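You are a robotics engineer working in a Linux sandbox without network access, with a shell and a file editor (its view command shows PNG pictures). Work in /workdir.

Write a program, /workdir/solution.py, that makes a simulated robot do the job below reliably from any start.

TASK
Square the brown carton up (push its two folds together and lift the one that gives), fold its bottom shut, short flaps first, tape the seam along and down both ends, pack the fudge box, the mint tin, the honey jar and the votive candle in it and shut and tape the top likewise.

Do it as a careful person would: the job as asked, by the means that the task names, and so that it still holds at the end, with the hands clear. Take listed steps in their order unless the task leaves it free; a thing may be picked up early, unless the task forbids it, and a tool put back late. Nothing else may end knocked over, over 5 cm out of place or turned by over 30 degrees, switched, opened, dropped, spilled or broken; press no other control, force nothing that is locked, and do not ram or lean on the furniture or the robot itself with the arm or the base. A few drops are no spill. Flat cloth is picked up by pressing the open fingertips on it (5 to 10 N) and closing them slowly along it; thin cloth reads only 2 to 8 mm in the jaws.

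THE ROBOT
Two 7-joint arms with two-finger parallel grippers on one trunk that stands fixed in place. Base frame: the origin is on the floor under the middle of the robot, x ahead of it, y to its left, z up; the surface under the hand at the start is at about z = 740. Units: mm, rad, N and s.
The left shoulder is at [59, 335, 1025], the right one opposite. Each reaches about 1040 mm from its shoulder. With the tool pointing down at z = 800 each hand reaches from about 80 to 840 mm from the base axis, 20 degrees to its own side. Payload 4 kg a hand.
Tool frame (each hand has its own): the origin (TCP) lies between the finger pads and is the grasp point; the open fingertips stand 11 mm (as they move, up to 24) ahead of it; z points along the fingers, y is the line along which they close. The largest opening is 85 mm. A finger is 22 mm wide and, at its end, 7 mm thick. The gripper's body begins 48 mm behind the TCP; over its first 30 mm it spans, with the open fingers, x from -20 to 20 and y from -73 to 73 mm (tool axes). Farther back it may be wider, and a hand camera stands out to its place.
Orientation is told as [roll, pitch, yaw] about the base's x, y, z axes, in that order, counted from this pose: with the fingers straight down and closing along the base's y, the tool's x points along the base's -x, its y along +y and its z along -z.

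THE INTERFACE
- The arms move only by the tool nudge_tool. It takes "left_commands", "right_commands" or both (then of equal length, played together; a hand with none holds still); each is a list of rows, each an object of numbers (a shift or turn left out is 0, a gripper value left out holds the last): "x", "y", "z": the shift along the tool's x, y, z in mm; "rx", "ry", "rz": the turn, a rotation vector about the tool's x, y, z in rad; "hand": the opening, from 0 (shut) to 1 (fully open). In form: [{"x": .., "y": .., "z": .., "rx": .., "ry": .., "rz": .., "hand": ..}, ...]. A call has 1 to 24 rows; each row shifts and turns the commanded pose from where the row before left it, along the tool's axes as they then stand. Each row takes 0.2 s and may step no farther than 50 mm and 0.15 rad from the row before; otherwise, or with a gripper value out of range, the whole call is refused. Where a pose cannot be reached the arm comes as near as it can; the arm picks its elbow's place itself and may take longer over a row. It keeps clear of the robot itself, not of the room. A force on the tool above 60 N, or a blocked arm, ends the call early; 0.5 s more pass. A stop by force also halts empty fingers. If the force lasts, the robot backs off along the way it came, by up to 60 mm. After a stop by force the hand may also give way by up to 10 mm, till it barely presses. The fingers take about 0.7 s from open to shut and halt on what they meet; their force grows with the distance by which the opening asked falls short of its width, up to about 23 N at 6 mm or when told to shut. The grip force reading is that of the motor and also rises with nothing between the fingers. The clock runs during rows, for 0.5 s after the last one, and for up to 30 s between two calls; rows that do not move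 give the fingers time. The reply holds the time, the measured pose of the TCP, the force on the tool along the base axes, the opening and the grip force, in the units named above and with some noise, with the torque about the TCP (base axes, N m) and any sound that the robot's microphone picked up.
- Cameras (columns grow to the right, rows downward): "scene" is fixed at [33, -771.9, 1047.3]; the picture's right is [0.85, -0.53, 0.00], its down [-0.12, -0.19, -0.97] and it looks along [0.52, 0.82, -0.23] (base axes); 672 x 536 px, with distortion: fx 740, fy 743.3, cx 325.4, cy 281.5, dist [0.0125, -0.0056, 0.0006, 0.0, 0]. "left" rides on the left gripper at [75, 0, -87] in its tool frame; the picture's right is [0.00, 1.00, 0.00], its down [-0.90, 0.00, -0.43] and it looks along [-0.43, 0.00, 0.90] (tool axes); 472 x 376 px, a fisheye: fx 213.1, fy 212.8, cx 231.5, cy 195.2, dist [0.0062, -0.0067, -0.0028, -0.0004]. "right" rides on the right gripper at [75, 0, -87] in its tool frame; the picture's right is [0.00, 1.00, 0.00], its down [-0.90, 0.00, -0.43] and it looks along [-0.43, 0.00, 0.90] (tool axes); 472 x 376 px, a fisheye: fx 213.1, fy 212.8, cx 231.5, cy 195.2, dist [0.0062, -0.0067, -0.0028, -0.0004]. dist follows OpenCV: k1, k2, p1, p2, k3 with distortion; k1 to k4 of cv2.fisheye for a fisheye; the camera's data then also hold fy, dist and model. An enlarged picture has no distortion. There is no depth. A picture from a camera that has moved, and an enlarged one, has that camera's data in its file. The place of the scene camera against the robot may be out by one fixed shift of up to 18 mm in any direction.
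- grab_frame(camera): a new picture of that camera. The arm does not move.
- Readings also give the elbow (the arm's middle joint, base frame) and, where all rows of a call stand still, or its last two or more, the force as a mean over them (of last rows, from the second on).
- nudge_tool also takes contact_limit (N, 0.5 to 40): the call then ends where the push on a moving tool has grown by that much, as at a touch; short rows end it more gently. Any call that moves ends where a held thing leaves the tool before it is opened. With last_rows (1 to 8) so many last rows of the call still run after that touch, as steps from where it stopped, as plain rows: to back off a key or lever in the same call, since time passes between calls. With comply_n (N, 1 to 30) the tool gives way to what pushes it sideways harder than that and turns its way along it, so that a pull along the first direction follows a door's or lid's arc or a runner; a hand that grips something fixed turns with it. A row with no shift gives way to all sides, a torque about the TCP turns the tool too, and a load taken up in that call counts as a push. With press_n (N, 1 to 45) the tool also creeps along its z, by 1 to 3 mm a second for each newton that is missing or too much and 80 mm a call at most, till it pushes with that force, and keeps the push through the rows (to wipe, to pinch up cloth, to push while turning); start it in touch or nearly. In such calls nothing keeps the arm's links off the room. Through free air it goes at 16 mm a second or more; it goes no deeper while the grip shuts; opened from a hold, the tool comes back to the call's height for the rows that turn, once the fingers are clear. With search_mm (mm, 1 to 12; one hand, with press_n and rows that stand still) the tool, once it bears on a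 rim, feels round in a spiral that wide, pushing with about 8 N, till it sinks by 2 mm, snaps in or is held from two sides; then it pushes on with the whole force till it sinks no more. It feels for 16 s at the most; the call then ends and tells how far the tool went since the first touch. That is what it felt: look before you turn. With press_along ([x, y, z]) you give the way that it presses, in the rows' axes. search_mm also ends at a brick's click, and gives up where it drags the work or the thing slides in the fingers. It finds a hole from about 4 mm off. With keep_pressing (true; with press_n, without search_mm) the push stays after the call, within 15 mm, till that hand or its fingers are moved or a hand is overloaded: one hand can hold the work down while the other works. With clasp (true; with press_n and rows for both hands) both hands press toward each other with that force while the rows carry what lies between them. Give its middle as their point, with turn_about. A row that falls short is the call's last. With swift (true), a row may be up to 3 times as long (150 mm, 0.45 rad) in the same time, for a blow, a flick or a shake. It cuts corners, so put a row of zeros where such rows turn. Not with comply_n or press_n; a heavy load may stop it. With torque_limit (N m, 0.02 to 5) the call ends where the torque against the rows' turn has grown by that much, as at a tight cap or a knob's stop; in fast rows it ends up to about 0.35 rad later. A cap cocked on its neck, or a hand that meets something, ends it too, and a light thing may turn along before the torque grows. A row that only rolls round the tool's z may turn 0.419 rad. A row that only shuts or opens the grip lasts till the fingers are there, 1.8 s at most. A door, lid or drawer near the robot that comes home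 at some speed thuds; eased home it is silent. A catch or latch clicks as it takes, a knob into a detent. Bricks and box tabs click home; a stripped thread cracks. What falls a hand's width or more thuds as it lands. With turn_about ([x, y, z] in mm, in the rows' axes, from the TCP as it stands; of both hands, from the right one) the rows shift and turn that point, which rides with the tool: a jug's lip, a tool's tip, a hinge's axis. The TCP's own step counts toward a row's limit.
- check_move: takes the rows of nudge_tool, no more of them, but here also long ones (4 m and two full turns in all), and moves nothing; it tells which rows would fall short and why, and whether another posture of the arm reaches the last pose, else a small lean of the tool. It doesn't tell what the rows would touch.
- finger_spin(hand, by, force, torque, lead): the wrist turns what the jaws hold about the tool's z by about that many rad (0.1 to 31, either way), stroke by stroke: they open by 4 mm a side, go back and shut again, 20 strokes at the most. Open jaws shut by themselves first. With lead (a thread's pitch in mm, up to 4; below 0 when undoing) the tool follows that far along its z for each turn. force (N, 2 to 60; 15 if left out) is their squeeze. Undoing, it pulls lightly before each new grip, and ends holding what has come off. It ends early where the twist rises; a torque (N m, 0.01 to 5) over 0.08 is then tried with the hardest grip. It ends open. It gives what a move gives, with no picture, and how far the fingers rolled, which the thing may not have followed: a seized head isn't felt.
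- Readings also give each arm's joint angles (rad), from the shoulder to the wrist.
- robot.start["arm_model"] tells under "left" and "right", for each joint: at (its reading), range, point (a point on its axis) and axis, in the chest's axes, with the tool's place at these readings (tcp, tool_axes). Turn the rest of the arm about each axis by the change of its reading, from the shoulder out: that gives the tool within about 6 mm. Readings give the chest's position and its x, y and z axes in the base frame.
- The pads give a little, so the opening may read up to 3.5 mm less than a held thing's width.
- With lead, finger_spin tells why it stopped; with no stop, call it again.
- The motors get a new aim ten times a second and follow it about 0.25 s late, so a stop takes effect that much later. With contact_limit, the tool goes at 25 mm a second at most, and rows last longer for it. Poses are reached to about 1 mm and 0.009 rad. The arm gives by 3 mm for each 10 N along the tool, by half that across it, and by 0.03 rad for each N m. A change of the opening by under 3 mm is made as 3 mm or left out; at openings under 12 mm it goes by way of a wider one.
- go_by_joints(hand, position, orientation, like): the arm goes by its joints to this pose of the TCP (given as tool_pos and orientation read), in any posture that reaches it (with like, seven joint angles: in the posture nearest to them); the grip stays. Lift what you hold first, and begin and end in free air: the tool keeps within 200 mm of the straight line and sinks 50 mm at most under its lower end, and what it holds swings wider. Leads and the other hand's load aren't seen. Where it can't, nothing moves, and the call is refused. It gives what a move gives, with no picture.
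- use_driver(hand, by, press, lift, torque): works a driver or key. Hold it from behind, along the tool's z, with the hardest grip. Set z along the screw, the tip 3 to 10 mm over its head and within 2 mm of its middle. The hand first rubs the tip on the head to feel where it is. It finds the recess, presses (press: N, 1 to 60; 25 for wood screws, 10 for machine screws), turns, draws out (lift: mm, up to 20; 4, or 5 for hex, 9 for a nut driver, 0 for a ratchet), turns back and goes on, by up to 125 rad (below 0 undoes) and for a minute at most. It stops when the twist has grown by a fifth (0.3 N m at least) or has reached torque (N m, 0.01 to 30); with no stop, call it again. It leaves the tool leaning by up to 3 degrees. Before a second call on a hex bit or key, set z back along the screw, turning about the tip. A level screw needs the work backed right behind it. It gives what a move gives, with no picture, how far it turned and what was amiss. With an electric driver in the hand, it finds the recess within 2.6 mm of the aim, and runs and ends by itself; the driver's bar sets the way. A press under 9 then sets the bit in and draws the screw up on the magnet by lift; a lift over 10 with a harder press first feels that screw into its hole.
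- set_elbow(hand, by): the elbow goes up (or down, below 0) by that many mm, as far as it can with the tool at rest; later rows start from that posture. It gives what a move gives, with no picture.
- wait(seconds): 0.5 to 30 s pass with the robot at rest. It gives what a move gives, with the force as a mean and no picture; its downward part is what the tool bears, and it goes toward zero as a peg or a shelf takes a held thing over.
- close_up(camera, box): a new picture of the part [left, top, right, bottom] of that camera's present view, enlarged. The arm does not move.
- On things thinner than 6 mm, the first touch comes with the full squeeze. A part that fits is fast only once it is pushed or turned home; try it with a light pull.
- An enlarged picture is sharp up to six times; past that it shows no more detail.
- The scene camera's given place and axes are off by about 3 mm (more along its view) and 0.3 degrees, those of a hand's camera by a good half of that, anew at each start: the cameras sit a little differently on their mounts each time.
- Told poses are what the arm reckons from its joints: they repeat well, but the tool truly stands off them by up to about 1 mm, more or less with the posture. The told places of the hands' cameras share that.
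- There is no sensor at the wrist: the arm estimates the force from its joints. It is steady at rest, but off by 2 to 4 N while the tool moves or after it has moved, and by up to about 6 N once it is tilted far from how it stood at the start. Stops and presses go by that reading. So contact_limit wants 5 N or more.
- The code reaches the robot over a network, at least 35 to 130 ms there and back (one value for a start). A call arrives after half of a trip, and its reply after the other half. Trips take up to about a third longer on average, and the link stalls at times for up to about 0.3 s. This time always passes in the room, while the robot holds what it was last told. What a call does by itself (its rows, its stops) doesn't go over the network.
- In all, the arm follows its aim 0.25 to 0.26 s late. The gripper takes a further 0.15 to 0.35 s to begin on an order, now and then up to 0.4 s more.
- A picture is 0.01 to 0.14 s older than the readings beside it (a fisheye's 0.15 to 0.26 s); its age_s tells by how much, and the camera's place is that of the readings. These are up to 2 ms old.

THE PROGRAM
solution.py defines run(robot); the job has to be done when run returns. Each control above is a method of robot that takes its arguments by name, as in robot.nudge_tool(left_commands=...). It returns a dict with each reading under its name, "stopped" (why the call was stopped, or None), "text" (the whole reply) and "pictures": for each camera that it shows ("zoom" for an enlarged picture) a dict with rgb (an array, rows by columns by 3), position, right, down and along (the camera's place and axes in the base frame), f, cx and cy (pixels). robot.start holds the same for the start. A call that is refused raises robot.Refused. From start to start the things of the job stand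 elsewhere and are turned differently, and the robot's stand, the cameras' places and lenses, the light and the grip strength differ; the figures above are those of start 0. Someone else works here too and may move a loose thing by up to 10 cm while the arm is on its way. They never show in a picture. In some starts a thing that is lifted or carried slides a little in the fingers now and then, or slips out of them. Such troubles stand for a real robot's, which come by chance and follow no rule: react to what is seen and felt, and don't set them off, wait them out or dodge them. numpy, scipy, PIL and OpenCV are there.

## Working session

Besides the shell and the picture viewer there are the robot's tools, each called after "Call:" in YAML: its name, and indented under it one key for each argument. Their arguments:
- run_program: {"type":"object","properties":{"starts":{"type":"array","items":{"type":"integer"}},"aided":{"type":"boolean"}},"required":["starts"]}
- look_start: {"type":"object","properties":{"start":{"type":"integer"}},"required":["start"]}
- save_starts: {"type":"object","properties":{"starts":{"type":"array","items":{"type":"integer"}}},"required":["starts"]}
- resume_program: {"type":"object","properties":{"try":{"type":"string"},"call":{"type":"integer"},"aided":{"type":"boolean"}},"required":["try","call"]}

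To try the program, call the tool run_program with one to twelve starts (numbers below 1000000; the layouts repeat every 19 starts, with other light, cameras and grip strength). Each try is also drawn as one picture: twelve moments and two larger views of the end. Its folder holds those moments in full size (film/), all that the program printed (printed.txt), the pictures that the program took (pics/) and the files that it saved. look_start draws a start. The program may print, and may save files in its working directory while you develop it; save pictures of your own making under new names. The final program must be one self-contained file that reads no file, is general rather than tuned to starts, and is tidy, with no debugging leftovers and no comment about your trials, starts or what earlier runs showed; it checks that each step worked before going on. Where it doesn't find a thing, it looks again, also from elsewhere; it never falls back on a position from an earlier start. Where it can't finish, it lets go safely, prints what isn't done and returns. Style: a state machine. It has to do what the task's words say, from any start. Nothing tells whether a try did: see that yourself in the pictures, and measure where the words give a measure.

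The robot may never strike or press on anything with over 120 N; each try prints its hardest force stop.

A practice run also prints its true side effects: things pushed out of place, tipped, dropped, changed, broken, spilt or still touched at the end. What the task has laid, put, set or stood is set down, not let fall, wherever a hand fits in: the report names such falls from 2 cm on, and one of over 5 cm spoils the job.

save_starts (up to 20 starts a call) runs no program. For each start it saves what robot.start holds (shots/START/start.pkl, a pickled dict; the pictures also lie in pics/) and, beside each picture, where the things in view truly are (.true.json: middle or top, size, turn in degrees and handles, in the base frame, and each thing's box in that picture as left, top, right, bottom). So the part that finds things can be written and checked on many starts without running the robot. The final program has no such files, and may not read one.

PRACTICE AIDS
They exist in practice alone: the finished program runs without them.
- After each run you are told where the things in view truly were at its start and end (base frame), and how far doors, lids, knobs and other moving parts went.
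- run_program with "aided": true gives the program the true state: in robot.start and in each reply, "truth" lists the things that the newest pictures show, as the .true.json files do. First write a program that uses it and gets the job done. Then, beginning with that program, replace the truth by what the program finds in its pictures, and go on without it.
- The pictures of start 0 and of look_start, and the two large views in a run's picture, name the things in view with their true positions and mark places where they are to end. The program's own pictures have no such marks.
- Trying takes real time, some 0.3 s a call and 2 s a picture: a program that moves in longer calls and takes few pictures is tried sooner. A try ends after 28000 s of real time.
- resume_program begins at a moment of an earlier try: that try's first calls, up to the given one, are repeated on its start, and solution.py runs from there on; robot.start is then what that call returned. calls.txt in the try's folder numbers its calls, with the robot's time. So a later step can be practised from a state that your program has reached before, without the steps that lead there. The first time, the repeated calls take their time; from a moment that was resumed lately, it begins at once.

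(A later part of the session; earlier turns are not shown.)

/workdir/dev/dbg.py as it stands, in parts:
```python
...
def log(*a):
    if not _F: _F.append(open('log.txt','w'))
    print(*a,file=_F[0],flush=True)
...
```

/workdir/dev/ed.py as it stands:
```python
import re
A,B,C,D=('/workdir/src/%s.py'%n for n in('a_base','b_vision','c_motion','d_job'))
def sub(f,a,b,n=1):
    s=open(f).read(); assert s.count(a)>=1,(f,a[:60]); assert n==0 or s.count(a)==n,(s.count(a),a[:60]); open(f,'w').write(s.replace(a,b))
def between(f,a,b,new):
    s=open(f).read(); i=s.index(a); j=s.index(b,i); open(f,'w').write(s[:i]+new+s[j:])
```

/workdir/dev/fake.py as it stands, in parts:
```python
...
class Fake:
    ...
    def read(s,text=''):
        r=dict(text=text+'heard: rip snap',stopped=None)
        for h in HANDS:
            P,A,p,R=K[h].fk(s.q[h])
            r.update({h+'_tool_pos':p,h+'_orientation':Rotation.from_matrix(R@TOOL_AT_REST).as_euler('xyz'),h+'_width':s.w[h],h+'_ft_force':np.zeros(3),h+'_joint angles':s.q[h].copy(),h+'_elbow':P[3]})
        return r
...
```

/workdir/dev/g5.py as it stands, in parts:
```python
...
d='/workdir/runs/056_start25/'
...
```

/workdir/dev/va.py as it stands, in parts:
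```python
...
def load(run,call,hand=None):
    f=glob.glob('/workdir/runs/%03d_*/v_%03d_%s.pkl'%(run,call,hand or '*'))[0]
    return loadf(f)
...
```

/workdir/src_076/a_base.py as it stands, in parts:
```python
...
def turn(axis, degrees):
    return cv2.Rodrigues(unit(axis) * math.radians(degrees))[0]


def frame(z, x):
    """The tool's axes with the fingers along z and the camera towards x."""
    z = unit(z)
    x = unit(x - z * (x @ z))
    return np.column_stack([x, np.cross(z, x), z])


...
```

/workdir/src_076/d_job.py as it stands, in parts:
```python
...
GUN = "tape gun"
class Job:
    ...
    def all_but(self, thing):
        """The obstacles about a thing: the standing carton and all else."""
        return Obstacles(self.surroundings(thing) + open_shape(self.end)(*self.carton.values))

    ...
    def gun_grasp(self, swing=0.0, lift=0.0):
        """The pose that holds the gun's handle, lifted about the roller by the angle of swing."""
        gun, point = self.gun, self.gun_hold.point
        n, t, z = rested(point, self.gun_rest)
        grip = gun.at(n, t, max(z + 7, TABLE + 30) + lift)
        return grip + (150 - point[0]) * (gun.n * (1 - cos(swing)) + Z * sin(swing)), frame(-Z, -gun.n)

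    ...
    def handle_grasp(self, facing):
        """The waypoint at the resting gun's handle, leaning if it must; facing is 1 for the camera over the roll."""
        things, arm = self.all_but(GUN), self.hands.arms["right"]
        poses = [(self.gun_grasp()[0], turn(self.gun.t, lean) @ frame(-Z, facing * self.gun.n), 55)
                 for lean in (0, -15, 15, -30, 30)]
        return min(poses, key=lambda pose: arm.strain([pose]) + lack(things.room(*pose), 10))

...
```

```bash
cd /workdir && sed -n 185,260p runs/076_start101/calls.txt | cut -c1-220; ls runs/076_start101/film; cat dev/fk2.py; cat dev/vv.py
```

```text
185 359.1 s nudge_tool
186 360.0 s nudge_tool
187 362.9 s nudge_tool
188 363.9 s wait
189 365.0 s wait
190 366.4 s nudge_tool
191 367.4 s nudge_tool
192 368.3 s nudge_tool
193 372.1 s nudge_tool
194 375.4 s nudge_tool
195 376.2 s set_elbow
196 384.6 s go_by_joints
197 387.5 s nudge_tool
198 388.6 s wait
199 388.6 s grab_frame
200 389.8 s wait
201 389.9 s grab_frame
202 392.4 s nudge_tool
203 393.5 s wait
204 393.6 s grab_frame
205 393.6 s grab_frame
206 399.8 s nudge_tool
207 400.9 s wait
208 400.9 s grab_frame
209 402.8 s nudge_tool
210 403.9 s wait
211 404.0 s grab_frame
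212 405.7 s nudge_tool
213 406.8 s wait
214 406.9 s grab_frame
215 408.8 s nudge_tool
216 409.9 s wait
217 409.9 s grab_frame
218 411.2 s wait
219 412.1 s nudge_tool
220 413.9 s nudge_tool
221 414.8 s nudge_tool
222 419.6 s nudge_tool
223 420.7 s wait
224 420.8 s grab_frame
225 420.9 s grab_frame
226 423.4 s nudge_tool
227 424.4 s wait
228 424.5 s grab_frame
229 424.6 s grab_frame
230 428.5 s nudge_tool
231 429.6 s wait
232 429.6 s grab_frame
233 429.7 s grab_frame
234 434.4 s nudge_tool
235 435.5 s wait
236 435.5 s grab_frame
237 435.6 s grab_frame
238 439.3 s nudge_tool
239 440.4 s wait
240 440.4 s grab_frame
241 440.5 s grab_frame
242 444.5 s nudge_tool
243 445.6 s wait
244 445.6 s grab_frame
245 451.6 s nudge_tool
246 453.8 s nudge_tool
247 454.9 s wait
248 455.9 s nudge_tool
249 458.0 s nudge_tool
250 460.9 s nudge_tool
251 461.9 s nudge_tool
252 467.2 s nudge_tool
253 468.4 s nudge_tool
254 469.4 s wait
255 469.5 s grab_frame
256 471.0 s wait
257 472.0 s nudge_tool
258 474.5 s nudge_tool
259 475.5 s nudge_tool
260 478.4 s nudge_tool
00_0s.png
01_40s.png
02_62s.png
03_107s.png
04_159s.png
05_232s.png
06_291s.png
07_406s.png
08_562s.png
09_733s.png
10_813s.png
11_907s.png
# kinematic replay of gun recovery from random landings: fk2.py [-v] seed...
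from fake import *
def trial2(a):
    seed,verbose=a; rng=np.random.default_rng(seed); rb,job=setup(seed%19,verbose)
    job.carton=job.station; job.end='top' if seed%2 else 'bottom'; job.gun_home=job.gun; job.done=['tape the '+job.end]
    C=Obstacles(open_shape(job.end)(*job.carton.values)+leaflet_shape(*job.leaflet.values))
    while 1:
        p=Place(rng.uniform(240,700),job.carton.y-rng.uniform(130,560),rng.uniform(-180,180)); rest=rng.choice(['flat','flat','flipped','on its roll','on its roller'])
        P=np.vstack([x for x,_ in gun_shape(rest)(*p.values)])
        if C.distance(P).min()>8 and p.at(40,0,0)[0]>230 and p.y>-760: break
    T=dict(p=p,rest=str(rest)); G['find_gun']=lambda v,near,r:(T['p'],T['rest']) if norm(near.foot-T['p'].foot)<r else (None,None)
    rg,tg,nt=job.return_gun,job.topple_gun,rb.nudge_tool; room=[99,'']
    body=Obstacles(roof_shape(job.end)(*job.carton.values,55,55)+leaflet_shape(*job.leaflet.values))
    w=rb.watch
    def watch():
        w(); r=body.room(*rb.aim['right'],rb.w['right'])
        if r<room[0]: room[:]=round(r),rb.where()
    rb.watch=watch
    def return_gun(): rg(); T.update(p=job.gun,rest='flat')
    def topple_gun(): s=tg(); T.update(p=job.gun,rest='flat'); return s
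    job.return_gun,job.topple_gun=return_gun,topple_gun
    job.survey=lambda:'spot_gun'; ok=[]; job.check_tape=lambda:ok.append(1)
    job.hands.go([job.parked('left')],[job.gun_carried()])
    import io,contextlib; o=io.StringIO()
    with contextlib.redirect_stdout(sys.stdout if verbose else o): job.run()
    txt=[l[:40] for l in o.getvalue().split('\n') if l and 'Not done' not in l and 'does not lie' not in l]
    bad=not ok or txt or room[0]<0
    return bad and '%d %s C(%d %d) G(%d %d %d) %s room %s %s %s'%(seed,'ok' if ok else 'FAIL',job.carton.x,job.carton.y,*p.values,rest,room if room[0]<5 else '',[n[:110] for n in rb.notes if 'short' in n or 'REF' in n][:1],len(txt))
if __name__=='__main__':
    from multiprocessing import Pool
    v='-v' in sys.argv; A=[int(a) for a in sys.argv[1:] if a!='-v']
    jobs=[(s,v) for s in (A if v else range(*A))]
    for r in (map if v else Pool(2).imap)(trial2,jobs):
        if r: print(r,flush=True)
import sys,pickle,glob,cv2,numpy as np
# vv.py run start call[l|r] ... [crop=N] -> pics/m.png
r,k=sys.argv[1:3]; d=glob.glob('/workdir/runs/%03d_start%s'%(int(r),k))[0]
ims=[]; crop=None
for a in sys.argv[3:]:
    if a.startswith('crop='): crop=int(a[5:])
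for a in sys.argv[3:]:
    if a.startswith('crop='): continue
    h={'l':'left','r':'right'}.get(a[-1],'*'); n=int(a.rstrip('lr'))
    fs=sorted(glob.glob(d+'/v_*_%s.pkl'%h),key=lambda f:abs(int(f.split('v_')[-1][:3])-n))
    p=pickle.load(open(fs[0],'rb')); im=p[0]['rgb']
    if crop: im=im[195-crop-20:195+crop-20,232-crop:232+crop]; im=cv2.resize(im,(420,420),interpolation=cv2.INTER_CUBIC)
    else: im=im[:,30:-30]
    im=im.copy(); cv2.putText(im,fs[0].split('/')[-1][2:-4],(5,15),0,0.5,(255,255,0),1); ims.append(im)
while len(ims)%3 and len(ims)>3: ims.append(0*ims[0])
cv2.imwrite('/workdir/pics/m.png',np.vstack([np.hstack(ims[i:i+3]) for i in range(0,len(ims),3)])[...,::-1])
```

View /workdir/runs/076_start101/film.png

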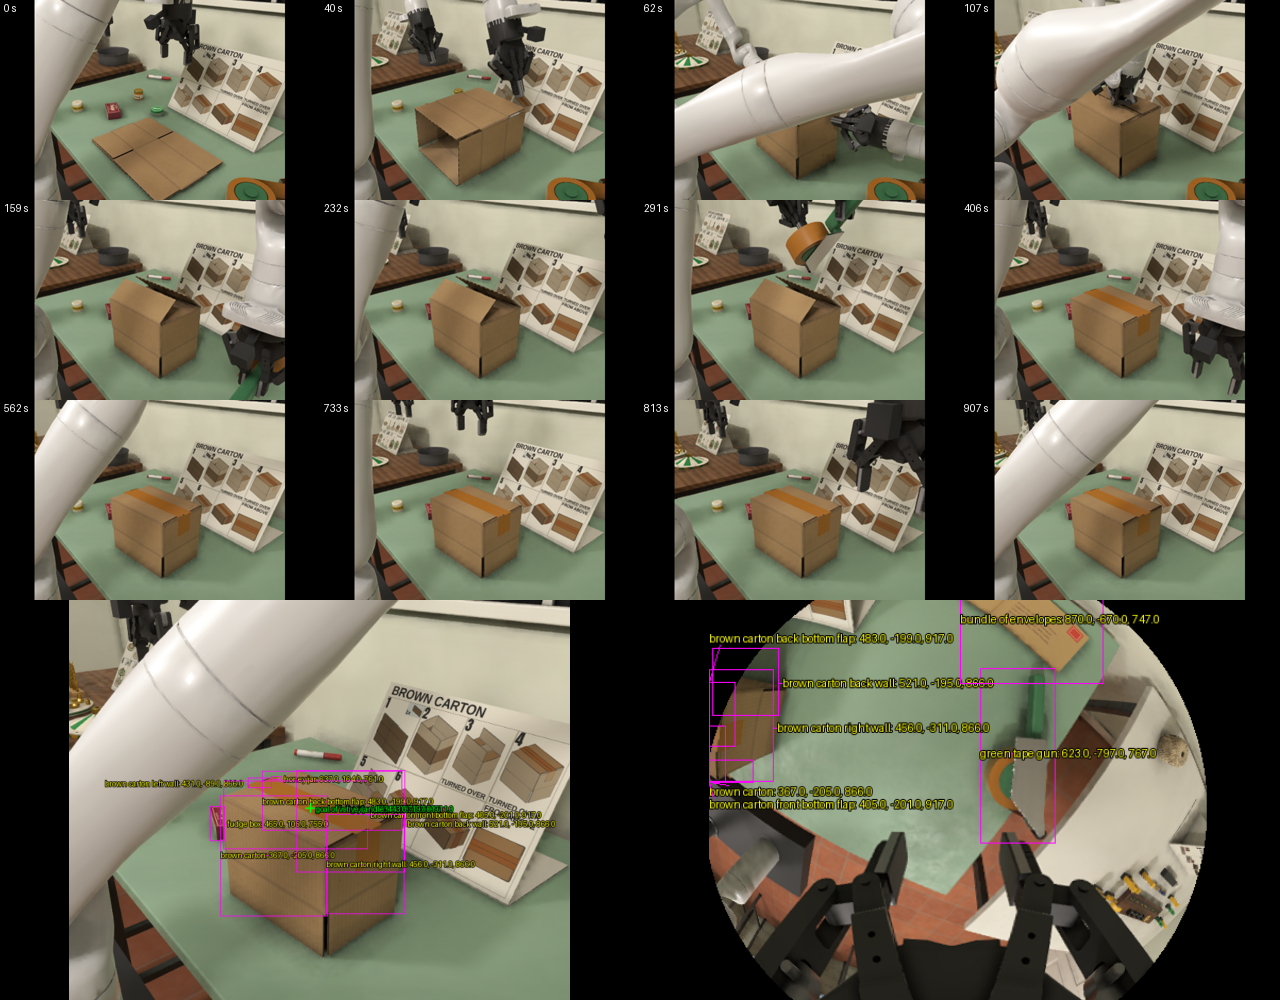

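```bash
cd /workdir/dev && cat sl.py; cat dbg.py; cat fake.py; cat b.py
```

```text
import sys,re,glob
for f in sorted(glob.glob('/workdir/runs/0[3-9]*_start*/log.txt')):
    L=open(f).read().split('\n'); last=''
    for i,l in enumerate(L):
        if l.startswith(' #') and ' pic ' not in l: last=l
        m=re.match(r"SETBACK Setback\('the (.*) slipped",l)
        if m and (len(sys.argv)>1)==(m[1]=='tape gun'):
            nxt=[x.strip() for x in L[i:i+120] if re.match(r'\s+(LAID|MOVED) .*'+m[1].split()[-1],x)]
            print(f.split('/')[3],m[1],' '.join(last.split()[:3]),'|',nxt[0][:110] if nxt else '')

# ======== development harness (not part of the solution)
import pickle, base64, traceback
np.set_printoptions(precision=1, suppress=True, linewidth=200)
_F=[]
def log(*a):
    if not _F: _F.append(open('log.txt','w'))
    print(*a,file=_F[0],flush=True)
class _Spy:
    def __init__(s,r): s.r=r; s.start=r.start; s.Refused=r.Refused; s.n=CALL; s.last=r.start; s.job=None; s.P={}; s.K=set()
    def __getattr__(s,name):
        def f(**kw):
            s.n+=1; r=getattr(s.r,name)(**kw); s.last=r
            if name=='check_move': pass
            elif name!='grab_frame': s.line(name,r,kw)
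            else: s.seen(r,kw['camera'])
            return r
        return f
    def things(s,r):
        t=r.get('truth') or []; t=t['things'] if isinstance(t,dict) else t
        return {x['name'].replace('brown carton ','').replace(' flap',''):x for x in t}
    def carton(s,T):
        c=T.get('brown carton')
        if not c: return ''
        out=''
        if 'left wall' in T and 'right wall' in T:
            m=(np.array(T['left wall']['centre'])+T['right wall']['centre'])/2; out='C(%.0f %.0f %.0f)'%tuple(m)
        out+=' y%d t%d '%(c['yaw']+90,c['tilt'])
        e=s.job.end[0]
        return out+' '.join('%s=%d'%(''.join(w[0] for w in n.split()),x['now']) for n,x in sorted(T.items()) if 'now' in x and (n=='right wall' or n.split()[1][0]==e and abs(x['now'])>=1))
    def line(s,name,r,kw):
        fr=[f for f in traceback.extract_stack() if f.name in vars(Job) and f.name not in('run','step')]
        H=s.job.hands; out=''
        for n,x in s.things(r).items():
            if n in('fudge box','mint tin','honey jar','votive candle','green tape gun','leaflet'):
                c=np.array(x['centre'],float); o=s.P.get(n); held=[h for h in HANDS if H.load[h] and H.load[h] in n]
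                if held:
                    p,R=np.array(r[held[0]+'_tool_pos']),Rotation.from_euler('xyz',r[held[0]+'_orientation']).as_matrix()@np.diag([-1.,1,-1]); c=R.T@(c-p); key=n+' held'; o=s.P.get(key); s.P.pop(n,None)
                    if o is None or norm(c-o)>3: log('    HELD',n,c,'tilt',x.get('tilt')); s.P[key]=c
                else:
                    s.P.pop(n+' held',None)
                    if o is None and c[2]<800 and n in s.K or o is not None and norm(c-o)>3: log('    MOVED' if o is not None else '    LAID',n,o,c,'yaw',x.get('yaw'),'tilt',x.get('tilt'))
                    if o is None or norm(c-o)>3: s.P[n]=c
                    s.K.add(n)
        for h in HANDS:
            if h+'_commands' in kw or kw.get('hand')==h:
                out+=' %s F[%.0f %.0f %.0f] e[%.0f %.0f %.0f] g%.0f q[%s] E[%.0f %.0f %.0f]'%(h[0].upper(),*(np.array(r[h+'_ft_force'])-H.zero[h]),*(np.array(r[h+'_tool_pos'])-H.aim[h][0]),r[h+'_width'],' '.join('%.1f'%v for v in r[h+'_joint angles']),*r[h+'_elbow'])
        txt=[l for l in r['text'].split('\n') if not l.startswith(('time_s','left_','right_','chest','left joints','right joints','stops so far'))]
        if out or txt: log(' #%d t%.0f %s:%d'%(s.n,r['time_s'],fr[-1].name if fr else '',fr[-1].lineno if fr else 0),out,s.carton(s.things(r)) if TRUTH else '',*['\n    TXT '+t[:300] for t in txt])
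    def seen(s,r,cam): s.T=s.things(r); log(' #%d pic %s'%(s.n,cam),s.carton(s.T))
_fit=fit
def fit(views,shape,values,*a,**k):
    r=_fit(views,shape,values,*a,**k); nm=shape.__qualname__.split('.')[0]
    log('   fit',nm,r.values,'s%.2f'%r.support,'d',r.doubt)
    if DRAW:
        for v in views:
            im=(v.picture['rgb']*(0.6+0.4*v.layers['seen'][...,None])).astype(np.uint8); im=cv2.resize(im,None,fx=1.5,fy=1.5); ps=shape(*r.values)
            for (pts,_),(i,j,sh,n) in zip(ps,silhouette(v,ps)):
                for u,w in v.project(pts[i]*(1-sh)+pts[j]*sh): cv2.circle(im,(int((u+.5)*1.5),int((w+.5)*1.5)),0,(255,0,255),1)
            _N[0]+=1; cv2.imwrite('fit_%03d_%s.jpg'%(_N[0],nm),im[...,::-1])
    return r
_N=[0]
_look=Hands.look
def _lk(self,*hs):
    V=_look(self,*hs)
    for h,v in zip(hs,V): pickle.dump((dict(v.picture),self.table[h],*self.pose(h),self.opening(h),{x:self.pose(x) for x in HANDS},getattr(self.robot,'T',None)),open('v_%03d_%s.pkl'%(self.robot.n,h),'wb'))
    return V
Hands.look=_lk
def run(robot):
    spy=_Spy(robot); job=spy.job=Job(spy)
    first=[None]
    if BLOB:
        d=pickle.loads(base64.b64decode(BLOB)); first[0]=d.pop('_state'); h=d.pop('_hands')
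        dec=lambda v:Place(*v[1]) if isinstance(v,tuple) and v and isinstance(v[0],str) and v[0]=='P' else {k:dec(x) for k,x in v.items()} if isinstance(v,dict) else v
        job.__dict__.update(dec(d)); job.gun_hold=Hold(*job.gun_hold); first[0]='spot_gun' if first[0]=='tape' else first[0]; job.hands.table=h['table']; job.hands.load=h['load']
    def wrap_state(state):
        step=getattr(job,state)
        def st():
            if first[0]:
                nxt,first[0]=first[0],None; return nxt
            enc=lambda v:('P',v.values) if isinstance(v,Place) else tuple(v) if isinstance(v,Hold) else {k:enc(x) for k,x in v.items()} if isinstance(v,dict) else v
            d=enc({k:v for k,v in job.__dict__.items() if k not in('robot','hands') and not callable(v)}); d['_state']=state; d['_hands']=dict(table=job.hands.table,load=job.hands.load)
            pickle.dump(d,open('ck_%03d_%s.pkl'%(spy.n,state),'wb'))
            log('STATE',state,job.end,'call',spy.n,'carton',np.array(job.carton.values),'station',job.station and np.array(job.station.values))
            if STOP==state+':'+job.end: return None
            try: return step()
            except Exception as e: log('SETBACK',repr(e)); raise
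        setattr(job,state,st)
    for name in 'survey reassess square_up stand_up fold_short fold_long tape seek_gun spot_gun topple_gun flip_gun stand_back check_tape turn_over check_open pack seek_good drag_good finish'.split(): wrap_state(name)
    job.run()

_ts=taped_share
def taped_share(*a):
    r=_ts(*a); log('   taped %.2f'%r); return r

_ci=colour_inside
def colour_inside(*a):
    r=_ci(*a); log('   inside %.2f'%r); return r
_legs=Hands.legs
def _lg(self,hand,way):
    L=_legs(self,hand,way)
    for l in L:
        if abs(l.twist)>181: log('   LONG',hand,'%.0f'%l.twist)
    return L
Hands.legs=_lg
_ut=Hands.go_by_joints
def _u(self,hand,*a): log('   UNTWIST',hand,self.reading[hand+'_joint angles']); _ut(self,hand,*a)
Hands.go_by_joints=_u

_rp=Job.pick
def _pick(self,good):
    h,y=self.choose_grasp(good); log('   ROOM',good.name,h,'%.0f %.1f'%(y,self.room_to_pick(good,self.all_but(good),y)),np.array(self.goods[good.name].values)); return _rp(self,good)
Job.pick=_pick
# kinematic replay of the whole job: fake.py [-v] [layouts...]
import emu,sys,glob,pickle,traceback
from emu import *
G=emu.__dict__
class Refused(Exception): pass
def null(h,q):
    P,A,tcp,T=K[h].fk(q); J=np.vstack([np.cross(A,(tcp-P)/1000).T,A.T]); return np.linalg.svd(J)[2][-1]
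class Fake:
    Refused=Refused
    def __init__(s,verbose):
        s.q={h:K[h].at.copy() for h in HANDS}; s.aim={h:K[h].fk(s.q[h])[2:] for h in HANDS}; s.w=dict.fromkeys(HANDS,85.); s.v=verbose; s.notes=[]; s.worst={}
        s.start=dict(S); s.start.update(s.read()); s.job=None
    def where(s):
        fr=[f for f in traceback.extract_stack() if f.name in vars(Job) and f.name!='run']
        return '%s:%s:%d'%(s.job.end[0],fr[-1].name,fr[-1].lineno) if fr else ''
    def read(s,text=''):
        r=dict(text=text+'heard: rip snap',stopped=None)
        for h in HANDS:
            P,A,p,R=K[h].fk(s.q[h])
            r.update({h+'_tool_pos':p,h+'_orientation':Rotation.from_matrix(R@TOOL_AT_REST).as_euler('xyz'),h+'_width':s.w[h],h+'_ft_force':np.zeros(3),h+'_joint angles':s.q[h].copy(),h+'_elbow':P[3]})
        return r
    def say(s,hs,tag=''):
        if s.v: print(s.where(),tag,*[h[0].upper()+' '+show(h,s.q[h]) for h in hs])
    def wait(s,seconds): return s.read()
    def watch(s):
        PL,_,tl,_=K['left'].fk(s.q['left']); PR,_,tr,_=K['right'].fk(s.q['right']); u=np.linspace(0,1,8)[:,None]
        pts=lambda P,t:np.vstack([a+(b-a)*u for a,b in((P[1],P[3]),(P[3],P[5]),(P[5],P[5]+(t-P[5])*.6))])
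        d=np.linalg.norm(pts(PL,tl)[:,None]-pts(PR,tr)[None],axis=2).min(); m={'arms':d}
        for h in HANDS:
            q=s.q[h]; m[h[0]+'lim']=100*np.min(np.delete(K[h].lim[:,1]-np.abs(q),3)); m[h[0]+'j6']=100*abs(q[5])
        for k,v in m.items():
            if v<s.worst.get(k,(1e9,))[0]: s.worst[k]=(round(v),s.where())
    def nudge_tool(s,contact_limit=None,**kw):
        hs=[h for h in HANDS if h+'_commands' in kw]; text=''
        for k in range(len(kw[hs[0]+'_commands'])):
            for h in hs:
                r=kw[h+'_commands'][k]; p,R=s.aim[h]
                for f in(.5,1):
                    p1,R1=p+R@vec(r['x'],r['y'],r['z'])*f,R@Rotation.from_rotvec(vec(r['rx'],r['ry'],r['rz'])*f).as_matrix()
                    s.q[h]=K[h].ik(s.q[h],p1,R1,n=8)
                s.aim[h]=p1,R1
                if 'hand' in r:
                    g=s.job.next_good(); w=s.where()
                    s.w[h]=r['hand']*85 or (22 if 'shut_on_gun' in w else g.width if ':pick' in w else 0)
                _,_,p,R=K[h].fk(s.q[h]); e,a=norm(p-p1),Rotation.from_matrix(R.T@R1).magnitude()
                if e>4 or a>0.03:
                    s.aim[h]=p,R; text='%s hand out of reach: row %d (short by %.1f mm and %.3f rad)\n'%(h,k+1,e,a); s.notes.append('short '+h[0]+' '+s.where()+' '+show(h,s.q[h]))
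            s.watch()
            if text: break
        s.say(hs); return s.read(text)
    def set_elbow(s,hand,by):
        q=s.q[hand]; z0=z=K[hand].fk(q)[0][3][2]; sg=np.sign(by)
        for _ in range(80):
            n=null(hand,q)*0.05; c=[K[hand].ik(q+d,*s.aim[hand]) for d in(n,-n)]; zs=[K[hand].fk(x)[0][3][2] for x in c]; i=int(np.argmax(sg*np.array(zs)))
            if sg*(zs[i]-z)<0.3 or np.any(np.abs(c[i])>=K[hand].lim[:,1]-1e-3): break
            q,z=c[i],zs[i]
            if abs(z-z0)>=abs(by): break
        s.q[hand]=q; s.say([hand],'ELBOW'); return s.read()
    def go_by_joints(s,hand,position,orientation,like):
        p,R=np.array(position),Rotation.from_euler('xyz',orientation).as_matrix()@TOOL_AT_REST; like=np.array(like,float); best=None
        for j7 in(-2,0,2):
            q=K[hand].ik(np.r_[like[:6],j7],p,R,n=60)
            for _ in range(40):
                n=null(hand,q); q=K[hand].ik(q+n*np.clip(n@(like-q),-.2,.2),p,R)
            if norm(K[hand].fk(q)[2]-p)<1 and(best is None or norm(q-like)<norm(best-like)): best=q
        p0=s.aim[hand][0]; T=np.array([K[hand].fk(s.q[hand]+(best-s.q[hand])*u)[2]-(p0+(p-p0)*u) for u in np.linspace(0,1,15)])
        ok=np.linalg.norm(T,axis=1).max()<200 and T[:,2].min()>-50
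        s.notes.append(('joints ' if ok else 'REFUSED ')+hand[0]+' '+s.job.end[0]+' '+str(s.job.resume)+(' '+str(s.q[hand]) if s.v or not ok else ''))
        if not ok: raise Refused('no way')
        s.q[hand]=best; s.aim[hand]=p,R; s.say([hand],'JOINTS'); return s.read()
def cks():
    out={}
    for f in sorted(glob.glob('/workdir/runs/059_*/ck_004_square_up.pkl')+glob.glob('/workdir/runs/064_*/ck_004_square_up.pkl')): out[int(f.split('start')[1].split('/')[0])%19]=f
    return out
def setup(layout,verbose=False,tweak=None):
    rb=Fake(verbose); job=rb.job=Job(rb); d=pickle.load(open(cks()[layout],'rb')); d.pop('_state'); d.pop('_hands')
    dec=lambda v:Place(*v[1]) if isinstance(v,tuple) and v and isinstance(v[0],str) and v[0]=='P' else {k:dec(x) for k,x in v.items()} if isinstance(v,dict) else v
    job.__dict__.update(dec(d)); job.gun_hold=Hold(*job.gun_hold)
    if tweak: tweak(job)
    F=lambda v:Fit(np.array(v,float),1.,0)
    G.update(find_carton=lambda v,form,near,r:F([*near.values,*form.extra]),settle=lambda v,sh,p,extra=(),least=0:F([*p.values,*extra]),find_gun=lambda v,near,r:(near,'flat'),
             place_by_handle=lambda v,near:near,fit=lambda *a:F(GUN_HANG),find_good=lambda v,g,near,*a:near,taped_share=lambda *a:1,lies_inside=lambda *a:True,short_flaps_down=lambda *a:True)
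    Hands.look=lambda s,*hs:[None]*len(hs); Job.check_squeeze=lambda s:None
    def survey(): next(job.overviews()); return 'square_up'
    job.survey=survey
    return rb,job
def trial(a):
    layout,seed,verbose=a; rng=np.random.default_rng(seed)
    def tweak(job):
        if seed:
            job.station=Place(np.clip(job.station.x+rng.uniform(-30,30),370,470),np.clip(job.station.y+rng.uniform(-40,40),-310,-150))
            job.gun=Place(job.gun.x+rng.uniform(-60,60),job.gun.y+rng.uniform(-60,20),job.gun.yaw+rng.uniform(-30,30))
            job.goods={k:Place(p.x+rng.uniform(-50,50),max(p.y+rng.uniform(-50,50),job.station.y+200),rng.uniform(-90,90)) for k,p in job.goods.items()}
    rb,job=setup(layout,verbose,tweak)
    import io,contextlib; o=io.StringIO()
    with contextlib.redirect_stdout(sys.stdout if verbose else o): job.run()
    txt=[l[:70] for l in o.getvalue().split('\n') if l and 'is packed' not in l]
    return '%d/%d st(%d %d) %s %s %s'%(layout,seed,job.station.x,job.station.y,' '.join('%s=%d@%s'%(k,*v) for k,v in rb.worst.items() if v[0]<{'a':150,'l':10,'r':10}[k[0]]+(35 if 'j6' in k else 0)),rb.notes[:6],txt[:3])
if __name__=='__main__':
    from multiprocessing import Pool
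    v='-v' in sys.argv; A=[a for a in sys.argv[1:] if a!='-v'] or [str(k) for k in range(19)]
    jobs=[(int(a.split('/')[0]),int((a+'/0').split('/')[1]),v) for a in A]
    for r in (map if v else Pool(2).imap)(trial,jobs): print(r,flush=True)
import sys,base64,glob
# b.py [stop=state:end] [from=run:start:call] [final]
o=dict(a.split('=') if '=' in a else (a,1) for a in sys.argv[1:])
src=''.join(open(f).read() for f in sorted(glob.glob('/workdir/src/*.py')))
if 'final' not in o:
    blob,call=None,0
    if 'from' in o:
        r,k,c=o['from'].split(':'); call=int(c); f=glob.glob('/workdir/runs/%03d_start%s/ck_%03d_*.pkl'%(int(r),k,call))[-1]; print('resume',f.split('/')[-2:],call)
        blob=base64.b64encode(open(f,'rb').read()).decode()
    src+='\nBLOB=%r\nCALL=%d\nSTOP=%r\nDRAW=True\nTRUTH=True\n'%(blob,call,o.get('stop'))+open('/workdir/dev/dbg.py').read()
    if 'x' in o: src+=open('/workdir/dev/'+o['x']).read()
open('/workdir/solution.py','w').write(src); compile(src,'solution.py','exec')
```

```bash
cd /workdir/dev && cat > land.py <<'E'
import re,glob,pickle,numpy as np
seen=set()
for f in sorted(glob.glob('/workdir/runs/0[4-9]*_start*/log.txt')):
    L=open(f).read().split('\n'); last=''; d=f[:-8]
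    for i,l in enumerate(L):
        if l.startswith(' #') and ' pic ' not in l: last=l
        if "the tape gun slipped" in l:
            st=[x.split() for x in L[i:] if x.startswith('STATE')][:6]
            for s in st:
                if s[1] in('tape','flip_gun','topple_gun'):
                    g=glob.glob(d+'/ck_%03d_%s.pkl'%(int(s[4]),s[1]))
                    if not g: break
                    k=pickle.load(open(g[0],'rb')); v=k['gun'][1]; c=k['carton'][1]; h=k.get('gun_home'); h=h[1] if h else (0,0,0)
                    key=(d.split('start')[1],round(v[0]/20),round(v[1]/20))
                    if key not in seen: print(d.split('/')[3],last.split()[2],k.get('gun_rest'),'G %.0f %.0f %.0f'%v,'Cy %.0f'%c[1],'home %.0f %.0f'%h[:2])
                    seen.add(key); break
E
python3 land.py
```

```text
048_start0 take_gun:1105 None G 529 -511 37 Cy -199 home 0 0
049_start10 lay_tape:1188 None G 580 -409 -3 Cy -189 home 580 -409
052_start12 lay_tape:1306 None G 518 -522 10 Cy -256 home 518 -522
053_start25 take_gun:1242 None G 441 -539 11 Cy -198 home 441 -539
053_start35 take_gun:1243 None G 466 -573 0 Cy -225 home 466 -573
059_start40 lay_tape:1449 flipped G 534 -582 -166 Cy -274 home 470 -651
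059_start43 return_gun:1373 flat G 559 -605 141 Cy -246 home 459 -636
059_start44 take_gun:1350 flat G 347 -620 5 Cy -195 home 440 -542
059_start46 take_gun:1349 flat G 390 -489 12 Cy -198 home 393 -490
059_start46 tip_gun:1363 on its roll G 666 -650 -175 Cy -198 home 393 -490
059_start46 take_gun:1350 flipped G 550 -345 169 Cy -198 home 393 -490
064_start51 lay_tape:1495 flipped G 369 -539 100 Cy -267 home 431 -528
064_start51 measure_gun:1453 flat G 554 -600 113 Cy -265 home 448 -526
064_start55 lay_tape:1498 on its roll G 448 -445 101 Cy -207 home 447 -562
064_start58 return_gun:1433 flat G 547 -570 166 Cy -200 home 424 -518
067_start71 take_gun:1467 flat G 375 -582 -6 Cy -196 home 415 -566
071_start76 return_gun:1492 flipped G 499 -660 152 Cy -196 home 532 -517
071_start79 take_gun:1471 flat G 550 -508 2 Cy -201 home 553 -507
071_start80 tip_gun:1481 flat G 310 -419 -92 Cy -159 home 415 -396
071_start80 lay_tape:1557 flat G 503 -412 104 Cy -155 home 415 -396
071_start84 swing_gun_clear:1375 flat G 578 -585 152 Cy -195 home 398 -491
071_start84 take_gun:1472 flat G 474 -426 175 Cy -195 home 398 -491
076_start101 swing_gun_clear:1381 flipped G 353 -770 112 Cy -197 home 439 -543
076_start101 carry_gun:1498 flipped G 621 -801 -150 Cy -199 home 441 -544
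076_start96 take_gun:1480 flat G 376 -566 10 Cy -198 home 426 -522
076_start96 take_gun:1480 flat G 367 -600 22 Cy -198 home 426 -522
```

```bash
cd /workdir/dev && cat > e1.py <<'E'
from ed import *
sub(D,'''        things, arm = self.all_but(GUN), self.hands.arms["right"]
        poses = [(self.gun_grasp()[0], turn(self.gun.t, lean) @ frame(-Z, facing * self.gun.n), 55)
                 for lean in (0, -15, 15, -30, 30)]
''','''        things, arm, gun = self.all_but(GUN), self.hands.arms["right"], self.gun
        poses = [(self.gun_grasp(0, abs(tilt) / 5)[0],
                  turn(gun.n, tilt) @ turn(gun.t, lean) @ frame(-Z, facing * gun.n), 55)
                 for tilt in (0, -15, 15) for lean in (0, -15, 15, -30, 30)]
''')
E
python3 e1.py && sed -i 's/rng.uniform(240,700),job.carton.y-rng.uniform(130,560)/rng.uniform(240,720),job.carton.y-rng.uniform(130,630)/; s/p.y>-760/p.y>-810/' fk2.py && python3 b.py from=76:101:244 && (OMP_NUM_THREADS=1 timeout 500 python3 fk2.py 0 160)
```

```text
resume ['076_start101', 'ck_244_flip_gun.pkl'] 244
5 FAIL C(450 -250) G(626 -783 5) on its roll room  ['short r t:topple_gun:1424 q[-0.6  1.3  2.4  0.  -2.4  1.9  0.7] E[ 385. -574. 1135.]'] 8
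44 FAIL C(440 -200) G(298 -459 -33) flat room  ['short r b:carry_gun:1499 q[-3.1 -0.7 -1.5  1.  -0.8  2.   1.1] E[ 341. -294. 1336.]'] 2
55 FAIL C(440 -210) G(639 -775 -101) on its roll room  ['short r t:topple_gun:1424 q[-0.7  1.3  1.6  0.  -1.6  1.9 -1.1] E[ 371. -591. 1137.]'] 8
79 ok C(440 -200) G(681 -365 152) flat room [-1, 't:feel_down:1461'] [] 0
82 FAIL C(440 -200) G(718 -757 -101) on its roller room  ['short r b:topple_gun:1424 q[-0.6  1.2  0.9  0.  -0.8  1.9  2. ] E[ 381. -559. 1172.]'] 8
118 FAIL C(390 -160) G(686 -758 -80) on its roller room  [] 9
123 ok C(440 -170) G(567 -326 -100) flat room [-2, 't:feel_down:1461'] [] 0
133 FAIL C(440 -200) G(708 -586 -50) on its roller room  ['short r t:topple_gun:1424 q[-0.4  1.3  1.3  0.  -1.3  1.8  2.7] E[ 435. -488. 1131.]'] 2
147 FAIL C(390 -220) G(714 -741 47) on its roller room  ['short r t:topple_gun:1424 q[-0.5  1.2  1.8  0.  -1.8  1.9 -1.8] E[ 407. -528. 1157.]'] 8
```

Call:
resume_program:
  try: "076_start101"
  call: 244

```text
start 101: the program ran to its end; ended at 1076 s after 327 calls; force stops 0; side effects: none; picture: runs/077_start101/film.png
truly, at the start (base frame, mm): fudge box middle [465.0, 105.0, 755.0], turned -111.0 degrees; brown carton inside top [390.0, -125.0, 818.0], turned -90.0 degrees; mint tin middle [608.0, -8.0, 752.0], turned -43.0 degrees; honey jar middle [637.0, 164.0, 761.0], turned -59.0 degrees; votive candle middle [367.0, 227.0, 759.0], turned -26.0 degrees; brown carton back top flap middle [524.0, -275.0, 751.0], turned to 0.0 degrees (shut 90.0, open 0.0); brown carton back wall middle [435.0, -275.0, 751.0], turned to 178.0 degrees (shut 90.0, open 0.0); brown carton right top flap middle [520.0, -310.0, 744.0], turned to -0.0 degrees (shut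 90.0, open 0.0); brown carton right wall middle [435.0, -310.0, 744.0], turned to 2.0 degrees (shut 90.0, open 0.0); brown carton front top flap middle [524.0, -125.0, 742.0], turned to 0.0 degrees (shut 90.0, open 0.0); brown carton left top flap middle [520.0, -90.0, 748.0], turned to 0.0 degrees (shut 90.0, open 0.0); brown carton back bottom flap middle [346.0, -275.0, 751.0], turned to 0.0 degrees (shut 90.0, open 0.0); brown carton left wall middle [435.0, -90.0, 748.0], turned to 2.0 degrees (shut 90.0, open 0.0); brown carton right bottom flap middle [350.0, -310.0, 744.0], turned to -0.0 degrees (shut 90.0, open 0.0); brown carton front bottom flap middle [346.0, -125.0, 742.0], turned to 0.0 degrees (shut 90.0, open 0.0); leaflet middle [779.0, -200.0, 873.0], turned -90.0 degrees
truly, at the end (base frame, mm): brown carton middle [521.0, -193.0, 792.0], turned -88.0 degrees; green tape gun middle [454.0, -547.0, 769.0], turned 12.0 degrees; brown carton right top flap middle [445.0, -273.0, 839.0], turned to 90.6 degrees (shut 90.0, open 0.0); brown carton left top flap middle [444.0, -125.0, 838.0], turned to 92.0 degrees (shut 90.0, open 0.0); brown carton right wall middle [447.0, -311.0, 792.0], turned to 87.4 degrees (shut 90.0, open 0.0); brown carton left wall middle [441.0, -87.0, 792.0], turned to 87.4 degrees (shut 90.0, open 0.0); brown carton back top flap middle [406.0, -203.0, 843.0], turned to 90.2 degrees (shut 90.0, open 0.0); brown carton front top flap middle [483.0, -194.0, 843.0], turned to 90.4 degrees (shut 90.0, open 0.0); brown carton back wall middle [368.0, -204.0, 792.0], turned to 92.6 degrees (shut 90.0, open 0.0)
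truly, parts that move: brown carton back top flap turns from 90 (shut) to 0 (open) degrees: 0 at the start, 0 to 90.4 on the way, 90.2 at the end; brown carton back wall turns from 90 (shut) to 0 (open) degrees: 178 at the start, 45 to 178 on the way, 92.6 at the end; brown carton right top flap turns from 90 (shut) to 0 (open) degrees: -0 at the start, -0 to 150.5 on the way, 90.6 at the end; brown carton right wall turns from 90 (shut) to 0 (open) degrees: 2 at the start, 2 to 135 on the way, 87.4 at the end; brown carton front top flap turns from 90 (shut) to 0 (open) degrees: 0 at the start, 0 to 90.4 on the way, 90.4 at the end; brown carton left top flap turns from 90 (shut) to 0 (open) degrees: 0 at the start, 0 to 152.8 on the way, 92 at the end; brown carton back bottom flap turns from 90 (shut) to 0 (open) degrees: 0 at the start, 0 to 90.3 on the way, 90 at the end; brown carton left wall turns from 90 (shut) to 0 (open) degrees: 2 at the start, 2 to 135 on the way, 87.4 at the end
tape (bottom): the tape gun slipped out of the right hand
spot_gun (bottom): the tape gun does not lie where it did
The carton is packed and taped.
```

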